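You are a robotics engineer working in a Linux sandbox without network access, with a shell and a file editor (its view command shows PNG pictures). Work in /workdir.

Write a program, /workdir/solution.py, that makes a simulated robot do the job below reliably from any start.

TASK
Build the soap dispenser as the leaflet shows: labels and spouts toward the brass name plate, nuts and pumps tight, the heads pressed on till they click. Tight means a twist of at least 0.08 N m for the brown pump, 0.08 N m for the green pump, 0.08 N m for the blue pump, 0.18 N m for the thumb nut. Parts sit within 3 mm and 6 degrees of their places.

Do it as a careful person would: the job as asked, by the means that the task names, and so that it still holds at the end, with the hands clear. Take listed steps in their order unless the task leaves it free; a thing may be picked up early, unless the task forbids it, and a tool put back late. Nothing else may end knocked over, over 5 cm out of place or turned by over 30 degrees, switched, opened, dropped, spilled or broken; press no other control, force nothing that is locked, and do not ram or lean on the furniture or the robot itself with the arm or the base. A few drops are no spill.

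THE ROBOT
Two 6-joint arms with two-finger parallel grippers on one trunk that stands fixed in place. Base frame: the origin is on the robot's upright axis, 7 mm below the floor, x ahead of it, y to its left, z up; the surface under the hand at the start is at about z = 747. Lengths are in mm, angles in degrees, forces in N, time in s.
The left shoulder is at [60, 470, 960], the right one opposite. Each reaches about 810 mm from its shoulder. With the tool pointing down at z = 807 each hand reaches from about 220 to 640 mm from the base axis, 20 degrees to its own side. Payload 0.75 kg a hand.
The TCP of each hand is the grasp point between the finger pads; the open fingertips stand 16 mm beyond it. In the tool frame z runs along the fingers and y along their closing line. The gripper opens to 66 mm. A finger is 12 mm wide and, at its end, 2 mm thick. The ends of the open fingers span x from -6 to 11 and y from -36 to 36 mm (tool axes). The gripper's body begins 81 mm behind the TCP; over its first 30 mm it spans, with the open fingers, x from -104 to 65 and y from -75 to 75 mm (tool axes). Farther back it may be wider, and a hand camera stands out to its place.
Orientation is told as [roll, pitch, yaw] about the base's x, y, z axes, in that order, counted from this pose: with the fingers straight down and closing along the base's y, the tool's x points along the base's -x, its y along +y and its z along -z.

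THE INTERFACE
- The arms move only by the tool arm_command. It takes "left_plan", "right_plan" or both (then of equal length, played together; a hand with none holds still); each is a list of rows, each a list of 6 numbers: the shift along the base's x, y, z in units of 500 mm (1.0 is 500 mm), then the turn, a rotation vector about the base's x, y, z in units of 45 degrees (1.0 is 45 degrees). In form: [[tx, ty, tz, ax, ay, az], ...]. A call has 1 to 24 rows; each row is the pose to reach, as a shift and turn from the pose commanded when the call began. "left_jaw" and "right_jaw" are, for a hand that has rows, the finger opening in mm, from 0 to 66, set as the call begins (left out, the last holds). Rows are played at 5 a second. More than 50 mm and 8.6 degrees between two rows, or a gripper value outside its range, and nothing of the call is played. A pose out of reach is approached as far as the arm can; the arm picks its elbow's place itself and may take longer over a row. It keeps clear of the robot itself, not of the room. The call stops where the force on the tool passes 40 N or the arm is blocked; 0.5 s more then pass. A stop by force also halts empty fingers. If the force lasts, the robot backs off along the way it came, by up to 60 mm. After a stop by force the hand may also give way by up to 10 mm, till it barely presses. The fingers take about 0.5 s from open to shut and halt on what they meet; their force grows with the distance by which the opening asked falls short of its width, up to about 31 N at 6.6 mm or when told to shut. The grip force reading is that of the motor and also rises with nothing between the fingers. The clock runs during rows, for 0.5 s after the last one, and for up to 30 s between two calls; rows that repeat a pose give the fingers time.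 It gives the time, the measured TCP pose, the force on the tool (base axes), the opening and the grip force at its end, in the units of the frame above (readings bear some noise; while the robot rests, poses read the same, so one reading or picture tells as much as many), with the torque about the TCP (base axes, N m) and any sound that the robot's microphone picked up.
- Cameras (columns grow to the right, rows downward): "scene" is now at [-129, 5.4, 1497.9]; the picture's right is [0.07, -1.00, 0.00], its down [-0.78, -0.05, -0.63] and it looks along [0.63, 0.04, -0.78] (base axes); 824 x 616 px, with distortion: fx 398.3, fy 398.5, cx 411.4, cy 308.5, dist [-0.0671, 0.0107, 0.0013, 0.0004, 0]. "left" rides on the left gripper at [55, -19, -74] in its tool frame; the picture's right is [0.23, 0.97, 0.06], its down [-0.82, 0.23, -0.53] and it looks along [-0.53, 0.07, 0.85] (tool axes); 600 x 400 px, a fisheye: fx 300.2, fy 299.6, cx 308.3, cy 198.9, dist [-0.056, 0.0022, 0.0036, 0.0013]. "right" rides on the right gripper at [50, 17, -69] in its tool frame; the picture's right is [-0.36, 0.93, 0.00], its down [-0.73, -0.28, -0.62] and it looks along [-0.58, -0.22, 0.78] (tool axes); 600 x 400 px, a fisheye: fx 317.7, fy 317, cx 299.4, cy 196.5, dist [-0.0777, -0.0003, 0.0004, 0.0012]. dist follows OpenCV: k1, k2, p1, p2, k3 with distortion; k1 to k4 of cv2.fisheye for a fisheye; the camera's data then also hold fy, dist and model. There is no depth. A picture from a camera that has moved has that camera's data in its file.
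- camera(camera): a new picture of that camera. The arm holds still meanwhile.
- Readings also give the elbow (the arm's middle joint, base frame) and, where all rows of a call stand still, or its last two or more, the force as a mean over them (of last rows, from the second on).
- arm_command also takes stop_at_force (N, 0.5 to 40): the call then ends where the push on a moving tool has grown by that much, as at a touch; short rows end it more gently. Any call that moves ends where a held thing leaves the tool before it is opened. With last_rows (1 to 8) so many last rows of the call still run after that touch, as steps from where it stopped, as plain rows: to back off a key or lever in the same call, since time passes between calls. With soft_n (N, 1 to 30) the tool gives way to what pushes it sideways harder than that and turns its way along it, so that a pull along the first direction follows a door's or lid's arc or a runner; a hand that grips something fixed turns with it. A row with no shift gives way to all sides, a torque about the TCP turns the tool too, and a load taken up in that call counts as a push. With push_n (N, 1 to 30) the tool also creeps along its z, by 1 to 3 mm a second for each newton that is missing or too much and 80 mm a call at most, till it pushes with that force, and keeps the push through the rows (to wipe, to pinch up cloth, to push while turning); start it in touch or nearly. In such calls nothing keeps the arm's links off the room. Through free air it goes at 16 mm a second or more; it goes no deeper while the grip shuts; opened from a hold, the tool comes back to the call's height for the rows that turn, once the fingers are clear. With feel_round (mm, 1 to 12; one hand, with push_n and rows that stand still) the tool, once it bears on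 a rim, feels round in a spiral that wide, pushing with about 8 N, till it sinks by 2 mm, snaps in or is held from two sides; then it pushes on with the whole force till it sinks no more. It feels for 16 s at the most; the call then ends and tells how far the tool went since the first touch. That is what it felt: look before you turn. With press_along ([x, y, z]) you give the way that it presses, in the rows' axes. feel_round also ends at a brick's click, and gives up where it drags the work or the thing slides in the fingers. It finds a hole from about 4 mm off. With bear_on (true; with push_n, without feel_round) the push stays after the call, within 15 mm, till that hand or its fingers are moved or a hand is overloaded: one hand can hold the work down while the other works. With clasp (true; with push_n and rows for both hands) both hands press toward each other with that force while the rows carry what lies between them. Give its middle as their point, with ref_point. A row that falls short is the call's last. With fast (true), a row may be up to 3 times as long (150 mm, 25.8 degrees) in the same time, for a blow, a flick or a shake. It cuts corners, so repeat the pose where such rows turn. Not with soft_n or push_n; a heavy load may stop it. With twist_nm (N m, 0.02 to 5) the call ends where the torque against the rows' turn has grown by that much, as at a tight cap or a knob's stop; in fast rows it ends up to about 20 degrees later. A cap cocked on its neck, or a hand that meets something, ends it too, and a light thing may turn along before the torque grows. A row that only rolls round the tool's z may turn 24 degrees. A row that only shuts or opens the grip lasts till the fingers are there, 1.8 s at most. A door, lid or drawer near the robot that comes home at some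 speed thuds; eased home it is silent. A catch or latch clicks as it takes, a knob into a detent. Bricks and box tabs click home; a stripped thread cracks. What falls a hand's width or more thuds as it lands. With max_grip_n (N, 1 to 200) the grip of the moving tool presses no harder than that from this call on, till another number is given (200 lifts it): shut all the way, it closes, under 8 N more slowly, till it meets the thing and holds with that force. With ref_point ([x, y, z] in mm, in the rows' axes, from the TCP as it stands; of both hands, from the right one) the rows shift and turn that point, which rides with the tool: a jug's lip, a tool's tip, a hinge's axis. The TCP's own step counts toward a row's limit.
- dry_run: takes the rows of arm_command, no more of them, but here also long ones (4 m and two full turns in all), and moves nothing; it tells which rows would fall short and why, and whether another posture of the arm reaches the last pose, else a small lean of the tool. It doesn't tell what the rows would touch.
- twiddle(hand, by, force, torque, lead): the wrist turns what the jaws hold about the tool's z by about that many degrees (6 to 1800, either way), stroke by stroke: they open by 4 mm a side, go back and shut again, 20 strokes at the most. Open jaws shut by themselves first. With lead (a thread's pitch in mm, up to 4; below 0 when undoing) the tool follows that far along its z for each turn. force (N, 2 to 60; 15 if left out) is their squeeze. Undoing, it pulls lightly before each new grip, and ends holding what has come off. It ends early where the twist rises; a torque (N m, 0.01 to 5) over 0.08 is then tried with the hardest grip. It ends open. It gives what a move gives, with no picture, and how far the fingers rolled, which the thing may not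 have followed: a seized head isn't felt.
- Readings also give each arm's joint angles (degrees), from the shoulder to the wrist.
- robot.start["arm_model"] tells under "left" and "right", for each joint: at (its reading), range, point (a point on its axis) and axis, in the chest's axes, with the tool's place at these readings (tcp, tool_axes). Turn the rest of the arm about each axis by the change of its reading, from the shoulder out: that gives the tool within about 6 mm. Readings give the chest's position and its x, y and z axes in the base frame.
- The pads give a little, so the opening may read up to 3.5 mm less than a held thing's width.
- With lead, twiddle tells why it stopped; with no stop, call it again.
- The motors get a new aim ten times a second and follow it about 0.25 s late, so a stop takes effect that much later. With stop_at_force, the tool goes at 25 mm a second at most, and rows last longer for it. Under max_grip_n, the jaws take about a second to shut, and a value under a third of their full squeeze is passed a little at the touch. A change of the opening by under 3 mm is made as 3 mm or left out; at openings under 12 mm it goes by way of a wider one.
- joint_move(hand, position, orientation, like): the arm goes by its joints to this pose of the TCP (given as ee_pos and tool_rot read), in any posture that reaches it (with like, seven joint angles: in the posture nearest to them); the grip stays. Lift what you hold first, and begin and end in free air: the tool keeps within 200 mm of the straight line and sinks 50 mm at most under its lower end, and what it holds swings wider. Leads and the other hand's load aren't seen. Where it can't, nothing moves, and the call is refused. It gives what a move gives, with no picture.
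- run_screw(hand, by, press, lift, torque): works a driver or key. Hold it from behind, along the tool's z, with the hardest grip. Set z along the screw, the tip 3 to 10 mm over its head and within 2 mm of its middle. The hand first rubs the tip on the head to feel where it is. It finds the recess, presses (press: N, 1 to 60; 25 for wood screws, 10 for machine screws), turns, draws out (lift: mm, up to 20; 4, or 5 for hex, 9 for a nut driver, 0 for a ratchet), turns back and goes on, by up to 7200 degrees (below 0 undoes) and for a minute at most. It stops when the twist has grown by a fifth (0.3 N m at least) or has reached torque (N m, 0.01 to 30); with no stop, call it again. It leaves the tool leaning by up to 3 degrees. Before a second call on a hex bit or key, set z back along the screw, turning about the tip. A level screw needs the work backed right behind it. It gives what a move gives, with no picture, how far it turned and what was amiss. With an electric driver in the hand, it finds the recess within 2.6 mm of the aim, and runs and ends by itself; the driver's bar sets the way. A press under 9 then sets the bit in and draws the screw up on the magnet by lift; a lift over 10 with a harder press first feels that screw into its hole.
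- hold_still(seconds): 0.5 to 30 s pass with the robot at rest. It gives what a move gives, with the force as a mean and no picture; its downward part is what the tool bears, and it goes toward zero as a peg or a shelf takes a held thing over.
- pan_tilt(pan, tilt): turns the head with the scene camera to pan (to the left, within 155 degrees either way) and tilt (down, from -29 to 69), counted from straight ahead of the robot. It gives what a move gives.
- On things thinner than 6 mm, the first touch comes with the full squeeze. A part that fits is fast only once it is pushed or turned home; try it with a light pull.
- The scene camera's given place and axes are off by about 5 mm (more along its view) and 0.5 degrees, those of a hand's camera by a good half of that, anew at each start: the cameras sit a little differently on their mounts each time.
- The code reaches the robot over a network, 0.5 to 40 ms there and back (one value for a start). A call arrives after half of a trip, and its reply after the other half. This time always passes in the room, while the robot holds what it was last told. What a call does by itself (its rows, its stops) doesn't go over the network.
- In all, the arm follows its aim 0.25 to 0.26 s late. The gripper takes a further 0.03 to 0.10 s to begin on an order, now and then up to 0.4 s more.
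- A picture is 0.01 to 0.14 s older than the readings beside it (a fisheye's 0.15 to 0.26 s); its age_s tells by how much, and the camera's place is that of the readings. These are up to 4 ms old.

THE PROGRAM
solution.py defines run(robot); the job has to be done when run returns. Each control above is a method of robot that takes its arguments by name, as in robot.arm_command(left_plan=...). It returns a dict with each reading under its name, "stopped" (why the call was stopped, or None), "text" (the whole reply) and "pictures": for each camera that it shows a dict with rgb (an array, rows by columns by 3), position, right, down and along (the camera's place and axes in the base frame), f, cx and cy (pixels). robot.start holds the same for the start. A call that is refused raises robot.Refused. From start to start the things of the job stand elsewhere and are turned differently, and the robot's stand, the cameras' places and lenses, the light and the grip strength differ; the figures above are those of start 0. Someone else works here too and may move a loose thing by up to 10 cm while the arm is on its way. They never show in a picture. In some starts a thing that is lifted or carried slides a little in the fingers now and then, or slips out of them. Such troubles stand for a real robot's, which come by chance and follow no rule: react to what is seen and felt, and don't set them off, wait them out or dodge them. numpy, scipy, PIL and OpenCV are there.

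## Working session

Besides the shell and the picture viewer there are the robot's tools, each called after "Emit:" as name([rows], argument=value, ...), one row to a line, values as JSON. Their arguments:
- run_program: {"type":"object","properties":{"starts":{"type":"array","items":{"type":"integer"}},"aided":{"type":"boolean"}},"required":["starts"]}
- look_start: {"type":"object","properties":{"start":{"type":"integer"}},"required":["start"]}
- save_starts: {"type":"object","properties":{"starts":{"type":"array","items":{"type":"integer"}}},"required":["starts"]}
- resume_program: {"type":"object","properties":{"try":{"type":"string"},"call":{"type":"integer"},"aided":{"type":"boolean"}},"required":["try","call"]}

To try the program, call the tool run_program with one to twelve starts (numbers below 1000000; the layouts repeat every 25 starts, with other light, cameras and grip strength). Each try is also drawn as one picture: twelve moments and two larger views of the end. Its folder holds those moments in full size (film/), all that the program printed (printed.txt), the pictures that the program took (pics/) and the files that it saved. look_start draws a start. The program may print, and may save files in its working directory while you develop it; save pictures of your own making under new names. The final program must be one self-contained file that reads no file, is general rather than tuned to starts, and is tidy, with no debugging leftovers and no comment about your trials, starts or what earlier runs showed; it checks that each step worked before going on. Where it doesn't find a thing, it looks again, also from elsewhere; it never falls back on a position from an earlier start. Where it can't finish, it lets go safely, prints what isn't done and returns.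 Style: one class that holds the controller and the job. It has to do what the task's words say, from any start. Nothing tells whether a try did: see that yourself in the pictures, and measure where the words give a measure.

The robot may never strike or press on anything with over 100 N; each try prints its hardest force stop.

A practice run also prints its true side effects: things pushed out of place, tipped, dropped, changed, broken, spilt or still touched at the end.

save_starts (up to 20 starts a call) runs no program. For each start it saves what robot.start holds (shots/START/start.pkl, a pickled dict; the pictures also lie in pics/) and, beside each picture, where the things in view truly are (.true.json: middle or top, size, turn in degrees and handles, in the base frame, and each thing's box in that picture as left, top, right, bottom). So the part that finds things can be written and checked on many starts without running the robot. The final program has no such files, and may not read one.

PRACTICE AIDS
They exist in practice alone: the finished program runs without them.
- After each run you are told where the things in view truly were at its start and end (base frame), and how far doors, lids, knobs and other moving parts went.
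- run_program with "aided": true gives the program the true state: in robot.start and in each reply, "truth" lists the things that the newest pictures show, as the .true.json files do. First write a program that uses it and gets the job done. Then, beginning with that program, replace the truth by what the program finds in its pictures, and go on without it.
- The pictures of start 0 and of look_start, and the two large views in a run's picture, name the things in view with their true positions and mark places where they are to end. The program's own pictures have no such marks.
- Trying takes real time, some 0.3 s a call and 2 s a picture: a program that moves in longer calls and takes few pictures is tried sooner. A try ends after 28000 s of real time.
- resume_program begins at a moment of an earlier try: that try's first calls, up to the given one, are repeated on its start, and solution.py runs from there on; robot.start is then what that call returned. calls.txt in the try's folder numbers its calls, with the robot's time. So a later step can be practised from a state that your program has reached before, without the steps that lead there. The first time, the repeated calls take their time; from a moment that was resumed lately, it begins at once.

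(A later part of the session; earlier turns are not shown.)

```bash
cd /workdir && ls && cat build.sh final.py && ./build.sh; python final.py solution.py; wc solution.py; free -m
```

```text
__pycache__
build.sh
cams.py
crop.py
dev
drop.sh
dry.sh
ds
e
ex
final.py
keep
lg
lq
main.py
mk.sh
mont.py
pics
pt
rt
runs
shots
show.sh
sm
solution.py
src
start0
syn.sh
tab.py
v
#!/bin/bash
cd /workdir && cat src/[0-9]*.py > main.py
"""Writes solution.py: main.py without the development notes."""
import ast,sys
src=open('/workdir/main.py').read(); L=src.split('\n'); drop=set()
for n in ast.walk(ast.parse(src)):
    if isinstance(n,ast.Expr) and isinstance(n.value,ast.Call) and getattr(n.value.func,'attr','')=='note': drop|=set(range(n.lineno-1,n.end_lineno))
    if isinstance(n,ast.FunctionDef) and n.name=='note': drop|=set(range(n.lineno-1,n.end_lineno+2))
out='\n'.join(l for i,l in enumerate(L) if i not in drop)
compile(out,'solution.py','exec'); open(sys.argv[1],'w').write(out)
for i,l in enumerate(out.split('\n')):
    if len(l)>100: print(i+1,len(l),l)
  2373  14134 118478 solution.py
               total        used        free      shared  buff/cache   available
Mem:            3984         430        3137          13         694        3553
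Swap:              0           0           0
```

```bash
cd /workdir && sed -n 1,520p solution.py
```

```text
"""Builds the soap dispenser: bottles, lock bar, thumb nuts, pumps and heads.

The parts are found by colour and fitted by their edges. One Kalman filter holds their poses
together with the errors of the arms and cameras, and every picture refines it. Each part is
looked at before it is gripped, in the hand, and in its place.

Lengths are in mm and angles in degrees. A pose is a 4x4 matrix, a step is a shift and a
rotation vector. Most helpers also take stacks of them.
"""
from copy import copy
from functools import reduce
from types import SimpleNamespace as Record

import cv2
import numpy as np
from scipy.spatial import ConvexHull
from scipy.spatial.transform import Rotation

X, Y, Z = np.eye(3)
ROOM = np.eye(4)
DOWN = np.diag([-1.0, 1.0, -1.0, 1.0])


def without(things, others):
    return [thing for thing in things if thing.name not in [other.name for other in others]]


def altered(record, **changes):
    return Record(**{**vars(record), **changes})


# Geometry

def length(vector):
    return np.linalg.norm(vector, axis=-1)


def unit(vector):
    return vector / np.maximum(length(vector), 1e-9)[..., None]


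def shift(position):
    pose = np.tile(np.eye(4), np.shape(position)[:-1] + (1, 1))
    pose[..., :3, 3] = position
    return pose


def turn(axis, angle=1.0):
    vector = np.radians(axis * np.asarray(angle, float)[..., None])
    size = length(vector)[..., None, None]
    skew = np.cross(np.eye(3), unit(vector)[..., None, :])
    pose = shift(0 * vector)
    pose[..., :3, :3] += np.sin(size) * skew + (1 - np.cos(size)) * skew @ skew
    return pose


def invert(pose):
    return np.linalg.inv(pose)


def carry(pose, points):
    """Points of the pose's own frame, in the frame that holds the pose."""
    points = np.asarray(points, float)
    origin = pose[..., :3, 3] if points.ndim == 1 else pose[..., None, :3, 3]
    return points @ np.swapaxes(pose[..., :3, :3], -1, -2) + origin


def nudge(pose, step):
    step = np.asarray(step, float)
    moved = turn(step[..., 3:]) @ pose
    moved[..., :3, 3] = pose[..., :3, 3] + step[..., :3]
    return moved


def gap(goal, pose):
    """The step that nudges the pose to the goal."""
    rotation = Rotation.from_matrix(goal[:3, :3] @ pose[:3, :3].T)
    return np.r_[goal[:3, 3] - pose[:3, 3], rotation.as_rotvec(degrees=True)]


def leverage(parent, pose, pivot):
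    """Turns a step of a pose within its parent into a step about a pivot in the room."""
    axes = parent[:3, :3]
    matrix = np.kron(np.eye(2), axes)
    matrix[:3, 3:] = np.radians(np.cross(axes.T, pivot - carry(parent, pose[:3, 3]))).T
    return matrix


def heading(vector):
    return np.degrees(np.arctan2(vector[..., 1], vector[..., 0]))


def slant(vector):
    """Angle between a unit vector and straight up."""
    return np.degrees(np.arccos(np.clip(vector[..., 2], -1, 1)))


def grid(*axes):
    return np.stack(np.meshgrid(*axes, indexing="ij"), -1).reshape(-1, len(axes)).astype(float)


# Arm kinematics, in the shoulder's frame. The joints are waist, shoulder, elbow, forearm roll,
# wrist bend and wrist roll; with all of them at zero the arm points straight up.

UPPER_ARM, FOREARM, HAND = 305.9, 300.0, 199.7
LOWEST = np.array([-120, -50, 17, -165, 16, -165])
HIGHEST = np.array([120, 80, 148, 165, 119, 165])
GIVE = np.array([0.3, 0.2, 0.2, 1.5, 1, 3])  # degrees for a newton metre


def forward(joints):
    """Elbow, wrist centre and tool pose."""
    waist, shoulder, elbow, roll, bend, spin = np.moveaxis(joints, -1, 0)
    upper = turn(Z, waist) @ turn(Y, shoulder) @ shift(Z * UPPER_ARM)
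    fore = upper @ turn(Y, elbow) @ shift(Z * FOREARM)
    tool = fore @ turn(Z, roll) @ turn(Y, bend) @ turn(Z, spin) @ shift(Z * HAND)
    return upper[..., :3, 3], fore[..., :3, 3], tool


def inverse(tool):
    """Joints for a tool pose, with the elbow up and the wrist bent forward."""
    wrist = carry(tool, -Z * HAND)
    span = length(wrist)
    cosine = (span ** 2 - UPPER_ARM ** 2 - FOREARM ** 2) / (2 * UPPER_ARM * FOREARM)
    elbow = np.arccos(np.clip(cosine, -1, 0.996))
    inner = np.arctan2(FOREARM * np.sin(elbow), UPPER_ARM + FOREARM * np.cos(elbow))
    waist, elbow = heading(wrist), np.degrees(elbow)
    shoulder = slant(unit(wrist)) - np.degrees(inner)
    hand = turn(Y, -shoulder - elbow) @ turn(Z, -waist) @ tool
    along, back = hand[..., :3, 2], hand[..., 2, :3] * (-1, 1, 1)
    return np.stack([waist, shoulder, elbow, heading(along), slant(along), heading(back)], -1)


def jacobian(joints):
    """The tool's step for a degree of each joint."""
    poses = forward(joints + 0.01 * np.eye(7, 6))[2]
    return np.array([gap(pose, poses[6]) for pose in poses[:6]]).T / 0.01


def headroom(joints):
    """How far the joints are from their limits; negative beyond them."""
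    return np.minimum(joints - LOWEST, HIGHEST - joints).min(-1)


def through(corners):
    """A path through these postures, in steps that each fit into one row."""
    path = [corners[0]]
    for start, end in zip(corners, corners[1:]):
        poses = forward(np.linspace(start, end, 5))[2]
        steps = np.array([gap(*pair) for pair in zip(poses[1:], poses)]).reshape(4, 2, 3)
        count = int(np.ceil(4 * np.max(length(steps) / (38, 6.5))))
        path += list(np.linspace(start, end, count + 1)[1:])
    return np.array(path + [corners[-1]])


def refined(path, times):
    """The same path in so many times as many steps."""
    steps = np.linspace(path[:-1], path[1:], times, endpoint=False, axis=1)
    return np.concatenate([*steps, path[-1:]])


def friction(joints):
    """Half the dead band of each joint's drive, and the lead that makes up for its sag."""
    elbow, wrist, tool = forward(joints)
    spans = np.array([elbow, wrist - elbow, tool[:3, 3] - wrist]) @ turn(Z, joints[0])[:3, 0]
    upper, lower = np.array([[18.6, 11.25, 3.5], [0, 11.25, 3.5]]) @ spans / 1000
    band = np.array([0.14, 0.05 + 0.11 * abs(upper), 0.22, 0.15, 0.15, 0.06])
    return band, np.array([0, -0.14 * upper, -0.2 * lower, 0, 0, 0])


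def give(joints, force):
    """How far the joints have to be aimed ahead for the tool to push with this force."""
    return GIVE * np.degrees(force @ jacobian(joints)[:3]) / 1000


def commanded(joints, lag):
    """The pose that has to be commanded for the joints to trail it by this lag."""
    return forward(joints + lag + friction(joints)[1])[2]


# Shapes. A shape has edge samples for fitting, skin samples for colour, and convex solids
# (rows of planes, negative inside) for hiding and for collisions.

SILHOUETTE, CREASE, OPENING, FLANK = range(4)
TABLE, LABEL, PALE, SLATE, BLACK, BRASS, WOOD, BROWN, GREEN, BLUE = range(10)
SIDES = 12


def shape(edges=(), skin=(), solids=()):
    return Record(edges=np.vstack([np.zeros((0, 15)), *edges]),
                  skin=np.vstack([np.zeros((0, 8)), *skin]),
                  solids=np.reshape(solids, (-1, SIDES + 2, 4)))


def join(*parts):
    return shape([part.edges for part in parts], [part.skin for part in parts],
                 np.concatenate([part.solids for part in parts]))


def moved(body, pose):
    edges, skin, rotation = body.edges.copy(), body.skin.copy(), pose[:3, :3].T
    edges[:, :12] = (edges[:, :12].reshape(-1, 3) @ rotation).reshape(-1, 12)
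    skin[:, :6] = (skin[:, :6].reshape(-1, 3) @ rotation).reshape(-1, 6)
    edges[:, :3] += pose[:3, 3]
    skin[:, :3] += pose[:3, 3]
    return shape([edges], [skin], placed(body.solids, pose))


def placed(solids, pose, grow=0.0):
    return solids @ invert(pose) - (0, 0, 0, grow)


def thinned(body, count):
    """The same shape with about that many samples of each sort."""
    def pick(samples):
        golden = np.arange(len(samples)) * 0.618034 % 1
        return samples[golden * len(samples) < count]
    return shape([pick(body.edges)], [pick(body.skin)], body.solids)


def rows(points, *columns):
    return np.hstack([points] + [np.ones((len(points), 1)) * np.reshape(column, (-1, width))
                                 for column, width in columns])


def spread(start, end, spacing):
    """Evenly spread values or points between two ends, and their true spacing."""
    start, end = np.asarray(start, float), np.asarray(end, float)
    size = np.linalg.norm(end - start)
    count = max(2, round(size / spacing))
    return np.linspace(start, end, 2 * count + 1)[1::2], size / count


def edge(start, end, face, other, radius=0, kind=CREASE):
    """A straight edge between two faces. A rounded one is given by its axis."""
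    along = np.subtract(end, start)
    points, spacing = spread(start, end, 1.5 + length(along) / 40)
    return shape([rows(points, (unit(along), 3), (face, 3), (other, 3),
                       ((radius, kind, spacing), 3))])


def circle(count):
    return turn(Z, spread(0, 360, 360 / count)[0])[:, :3, 0]


def rim(centre, radius, up=1, rounding=0, kind=SILHOUETTE):
    outward = circle(int(8 + 2 * radius))
    points = centre + outward * (radius - rounding) - Z * up * rounding
    return shape([rows(points, (np.cross(Z, outward), 3), (Z * up, 3), (outward, 3),
                       ((rounding, kind, 2 * np.pi * radius / len(points)), 3))])


def ring(height, radius, slopes=(0, 90)):
    """A circular edge between two faces that slope so steeply."""
    body = rim(Z * height, radius)
    body.edges[:, 6:12] = np.hstack([Z * np.cos(slope) + body.edges[:, 9:12] * np.sin(slope)
                                     for slope in np.radians(slopes)])
    return body


def crease(*where):
    """A ring where both its faces show, which counts little from afar."""
    return shape([ring(*where).edges * np.repeat([1, -1, 1, 1 / 3], [6, 3, 5, 1])])


def solid(normals, points):
    planes = np.c_[normals, -np.sum(np.multiply(normals, points), -1)]
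    return shape(solids=np.resize(planes, (SIDES + 2, 4)))


def block(low, high, paint, rounding=0, kind=CREASE):
    ends = np.array([low, high], float)
    core = ends + [[rounding], [-rounding]]
    parts = [solid(np.r_[-np.eye(3), np.eye(3)],
                   np.repeat(ends + [[0.3 * rounding], [-0.3 * rounding]], 3, 0))]
    for axis in range(3):
        one, two = (axis + 1) % 3, (axis + 2) % 3
        for near, far in grid((0, 1), (0, 1)).astype(int):
            line = core.copy()
            line[:, one], line[:, two] = core[near, one], core[far, two]
            parts.append(edge(*line, np.eye(3)[one] * (2 * near - 1),
                              np.eye(3)[two] * (2 * far - 1), rounding, kind))
        for side in (0, 1):
            ticks = [spread(*span, 3 + np.ptp(span) / 22)[0] for span in ends.T]
            ticks[axis] = [ends[side, axis]]
            points = grid(*ticks)
            area = np.ptp(ends[:, one]) * np.ptp(ends[:, two]) / len(points)
            parts.append(shape(skin=[rows(points, (np.eye(3)[axis] * (2 * side - 1), 3),
                                          ((area, paint), 2))]))
    return join(*parts)


def rod(x, low, high, radius, paint, rounding=0, kind=SILHOUETTE):
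    """An upright cylinder on the x axis."""
    foot, top, outward = np.array([x, 0, low]), np.array([x, 0, high]), circle(SIDES)
    levels, spacing = spread(foot, top, 3 + (high - low) / 22)
    wall = (levels[:, None] + outward * radius).reshape(-1, 3)
    cap = np.vstack([outward * radius * 0.4, outward * radius * 0.8])
    skin = [rows(wall, (np.tile(outward, (len(levels), 1)), 3),
                 ((2 * np.pi * radius * spacing / SIDES, paint), 2))]
    skin += [rows(centre + cap, (Z * up, 3), ((np.pi * radius ** 2 / len(cap), paint), 2))
             for centre, up in ((foot, -1), (top, 1))]
    inset = 0.97 * radius - 0.3 * rounding
    return join(shape(skin=skin),
                solid(np.r_[outward, [-Z, Z]],
                      np.r_[foot + outward * inset, [foot, top - 0.3 * rounding * Z]]),
                *[edge(foot, top - Z * rounding, X, Y, side * radius, FLANK) for side in (-1, 1)],
                rim(top, radius, 1, rounding, kind), rim(foot, radius, -1))


def knob(foot, height, radius, chamfer, ribs, paint):
    """A cylinder with a chamfer round its top, and ribs that stand out from its wall."""
    wall = rod(0, foot, height - chamfer, radius + ribs, paint).edges
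    wall, top = shape([wall[wall[:, 2] < height - chamfer]]), (height, radius - chamfer, (0, 45))
    return join(bare(rod(0, 0, height, radius, paint, 2 * chamfer)), ring(*top), crease(*top),
                ring(height - chamfer, radius, (45, 90)), wall)


def bore(radius):
    """A dark hole in the underside."""
    skin = rows(circle(SIDES) * radius / 3, (-Z, 3), ((np.pi * radius ** 2 / SIDES, BLACK), 2))
    return join(shape(skin=[skin]), rim(0 * Z, radius, -1, kind=OPENING))


def repaint(body, low, high, paint):
    points = body.skin[:, :3]
    body.skin[np.all((points >= low) & (points <= high), -1), 7] = paint
    return body


def bare(body):
    return shape(skin=[body.skin], solids=body.solids)


def finger(side):
    """A wedge on its root, counted from its half of the opening."""
    tip = np.array([[-1.4, 0, 16], [8.6, 0, 16], [8.6, 1.7, 16], [-1.4, 1.7, 16]]) * (1, side, 1)
    root = np.c_[[-16.4, 16.9, 16.9, -16.4], side * np.repeat([4.14, 20.2], 2), [-26] * 4]
    faces = side * unit(np.cross(np.roll(tip, -1, 0) - tip, tip - root))
    low, high = sorted([side * 8, side * 33])
    parts = [solid(np.r_[faces, [Z, -Z]], np.r_[tip, [tip[0], root[0]]]),
             bare(block((-18, low, -75), (28, high, -27), BLACK))]
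    for k, share in enumerate((1.6, 0.85, 0.85, 0.85)):
        end = tip[k] + (root[k] - tip[k]) * share
        parts += [edge(tip[k], end, faces[k - 1], faces[k], kind=SILHOUETTE),
                  edge(tip[k], tip[(k + 1) % 4], faces[k], Z, kind=SILHOUETTE)]
    return join(*parts)


def make_base():
    body = block((-135, -39, 0), (135, 39, 35.5), SLATE)
    walls = [((-135, -39, 0), (135, 39, 12))]
    walls += [((-135, y, 0), (135, y + 14, 35.5)) for y in (-39, 25)]
    walls += [((x, -39, 0), (x + size, 39, 35.5))
              for x, size in ((-135, 48), (-37, 12), (25, 12), (87, 48))]
    body.solids = join(*[block(*wall, SLATE) for wall in walls]).solids
    parts = [repaint(body, (-40, -40, 9), (40, -38, 26), BRASS)]
    for x in POCKETS:
        repaint(body, (x - 25, -25, 35), (x + 25, 25, 36), BLACK)
        for across, along in ((X, Y), (-X, Y), (Y, X), (-Y, X)):
            middle = X * x + Z * 35.5 + across * 25
            parts.append(edge(middle - along * 25, middle + along * 25, Z, -across, kind=OPENING))
    for x in POSTS:
        parts += [rod(x, 35.5, 107.5, 6.9, PALE), bare(rod(x, 107.5, 122, 3, PALE))]
    return join(*parts)


def make_bottle(paint):
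    body = block((-23.1, -23.1, 0), (23.1, 23.1, 92.7), paint, 3, SILHOUETTE)
    return join(repaint(body, (-17, -24, 33), (17, -23, 82), LABEL),
                rod(0, 97, 122, 10.5, paint), rim(Z * 122, 8.4, kind=OPENING))


def make_bar():
    body = block((-132, -20, 0), (132, 20, 6), PALE, kind=SILHOUETTE)
    for x in POCKETS:
        body.skin = body.skin[length(body.skin[:, :2] - (x, 0)) > 14]
    return join(body, *[rim((x, 0, 6), 12.7, kind=OPENING) for x in POCKETS],
                *[rim((x, 0, 6), 3.9, kind=OPENING) for x in POSTS])


def make_pump(paint):
    return join(rod(0, 0, 18, 16.15, paint, 2.5), bare(rod(0, 18, 25, 8, paint)),
                rod(0, 25, 35.7, 4, PALE, 1.5), rod(0, -14, 0, 5.6, PALE),
                rod(0, -98, -19, 2, PALE),
                *[crease(*ring) for ring in ((18, 14.5), (18, 8), (25, 8), (35.7, 3))])


def make_head(paint):
    return join(knob(0.6, 20, 12.5, 1.8, 0, paint), bore(4.3),
                block((-3.9, -35.8, 12.3), (3.9, -11.5, 19.7), paint, 1.5, SILHOUETTE))


def make_nut():
    return join(knob(1.2, 16, 13, 1.5, 0.3, BRASS), bore(3.3))


def make_stand():
    parts = [block((-95, -24, 102.2), (95, 24, 110), WOOD)]
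    for x in (-89, 89):
        parts += [block((x - 5.7, -24, 11), (x + 5.7, 24, 102.2), WOOD),
                  block((x - 14, -45, 0), (x + 14, 45, 11.3), WOOD)]
    return join(*parts, *[rim((x, 0, 110), 8.3, kind=OPENING) for x in (-60, 0, 60)])


def make_leaflet():
    board = moved(block((-210, 0, 0), (210, 2, 303), PALE, kind=SILHOUETTE), turn(X, -29.2))
    return join(board, shape(solids=block((-205, 140, 0), (205, 190, 230), PALE).solids))


POCKETS, POSTS = (-62, 0, 62), (-116, 116)
FINGERS = {side: finger(side) for side in (-1, 1)}
TABLE_TOP = solid([Z], [-1.5 * Z]).solids
DECK = block((-400, -620, -66), (177, 620, 0), BLACK).solids
BAR_REST = join(*[block((x, -62, -14), (x + 70, 62, -5), WOOD) for x in (-100, 30)]).solids
STAND_PLACE = block((-103, -45, 0), (103, 45, 110), WOOD).solids
FINISHED = block((-135, -39, 0), (135, 39, 160), SLATE).solids
# Pictures

def camera_pose(picture):
    left, _, right = np.linalg.svd(np.c_[picture["right"], picture["down"], picture["along"]])
    pose = shift(picture["position"])
    pose[:3, :3] = left @ right
    return pose


def make_view(picture):
    return Record(image=cv2.GaussianBlur(picture["rgb"].astype(np.float32), (0, 0), 0.7),
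                  focal=np.array([picture["f"], picture["fy"]]),
                  centre=np.array([picture["cx"], picture["cy"]]),
                  lens=np.array(picture["dist"], float), fisheye=picture["model"] == "fisheye",
                  pose=camera_pose(picture))


def project(view, points):
    local, k = carry(invert(view.pose), points), view.lens
    if view.fisheye:
        radius = np.maximum(length(local[..., :2]), 1e-9)
        angle = np.arctan2(radius, local[..., 2])
        bent = angle * np.polyval([*k[::-1], 1], np.minimum(angle ** 2, 2))
        return local[..., :2] * (bent / radius)[..., None] * view.focal + view.centre
    flat = local[..., :2] / np.maximum(local[..., 2:], 1)
    square = np.minimum(np.sum(flat ** 2, -1, keepdims=True), 2.5)
    bent = flat * (np.polyval([k[4], k[1], k[0], 1], square) + 2 * flat @ k[[[3], [2]]])
    return (bent + square * k[[3, 2]]) * view.focal + view.centre


def rays(view, pixels):
    matrix = np.r_[np.c_[np.diag(view.focal), view.centre], [Z]]
    undistort = cv2.fisheye.undistortPoints if view.fisheye else cv2.undistortPoints
    flat = undistort(np.reshape(pixels, (-1, 1, 2)).astype(float), matrix, view.lens)[:, 0]
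    return unit(np.c_[flat, np.ones(len(flat))]) @ view.pose[:3, :3].T


def inside(view, pixels):
    size = np.array(view.image.shape[1::-1])
    good = np.all((pixels > 3) & (pixels < size - 4), -1)
    return good & (length(pixels - size / 2) < 0.48 * size[0]) if view.fisheye else good


def sample(image, pixels):
    if not pixels.size:
        return np.zeros(pixels.shape[:-1] + image.shape[2:])
    where = pixels.reshape(-1, pixels.shape[-2], 2).astype(np.float32)
    values = cv2.remap(image, where, None, cv2.INTER_LINEAR)
    return values.reshape(pixels.shape[:-1] + image.shape[2:])


def cells(view, pixels):
    """Row and column of each pixel; those outside fall on the picture's blank border."""
    height, width = view.image.shape[:2]
    whole = np.clip(pixels + 0.5, 0, (width - 1, height - 1)).astype(int)
    return whole[..., 1], whole[..., 0]


def hidden(solids, eye, points):
    """Which points a solid hides from the eye."""
    planes = solids.reshape(-1, 4).astype(np.float32)
    start = (planes[:, :3] @ eye + planes[:, 3]).astype(np.float32)
    end = points.astype(np.float32) @ planes[:, :3].T + planes[:, 3]
    crossing = start / np.where(start == end, 1e-9, start - end)
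    enter = np.where(start > 0, np.where(end > 0, 2, crossing), 0)
    leave = np.where((start <= 0) & (end > 0), crossing, 1)
    size = (len(points), len(solids), SIDES + 2)
    return np.any(enter.reshape(size).max(-1) < leave.reshape(size).min(-1), -1)


def sight(view, solids, points, normals):
    """How well the view shows each point of a surface, from 0 to 1."""
    ray = view.pose[:3, 3] - points
    quality = np.clip(2 * np.sum(unit(ray) * normals, -1) - 0.4, 0, 1)
    quality *= np.minimum(view.focal[0] / length(ray), 1) * inside(view, project(view, points))
    quality[quality > 0] *= ~hidden(solids, view.pose[:3, 3], points[quality > 0])
    return quality


def outline(edges, eye):
    """Where the edge samples lie as seen from the eye, and which of them show."""
    point, along, face, other = np.split(edges[:, :12], 4, 1)
    radius, kind = edges[:, 12], edges[:, 13]
    ray = unit(eye - point)
    one, two = np.sum(face * ray, -1), np.sum(other * ray, -1)
    outward = unit(np.cross(along, ray))
    sign = np.where(kind == FLANK, 1, np.sign(np.sum((face + other) * outward, -1)))
    shows = np.select([kind == SILHOUETTE, kind == CREASE, kind == OPENING],
                      [one * two < 0, np.maximum(one, two) > 0, one > 0.08], True)
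    return point + outward * (sign * radius)[..., None], shows


def visible(view, body, pose, screens):
    """The samples of a body that show in the picture, past the solids in front of it."""
    eye = carry(invert(pose), view.pose[:3, 3])
    solids = np.r_[placed(body.solids, pose, -0.6), screens]

    def clear(points, shows):
        points = carry(pose, points)
        shows &= inside(view, project(view, points))
        shows[shows] = ~hidden(solids, view.pose[:3, 3], points[shows])
        return shows
```

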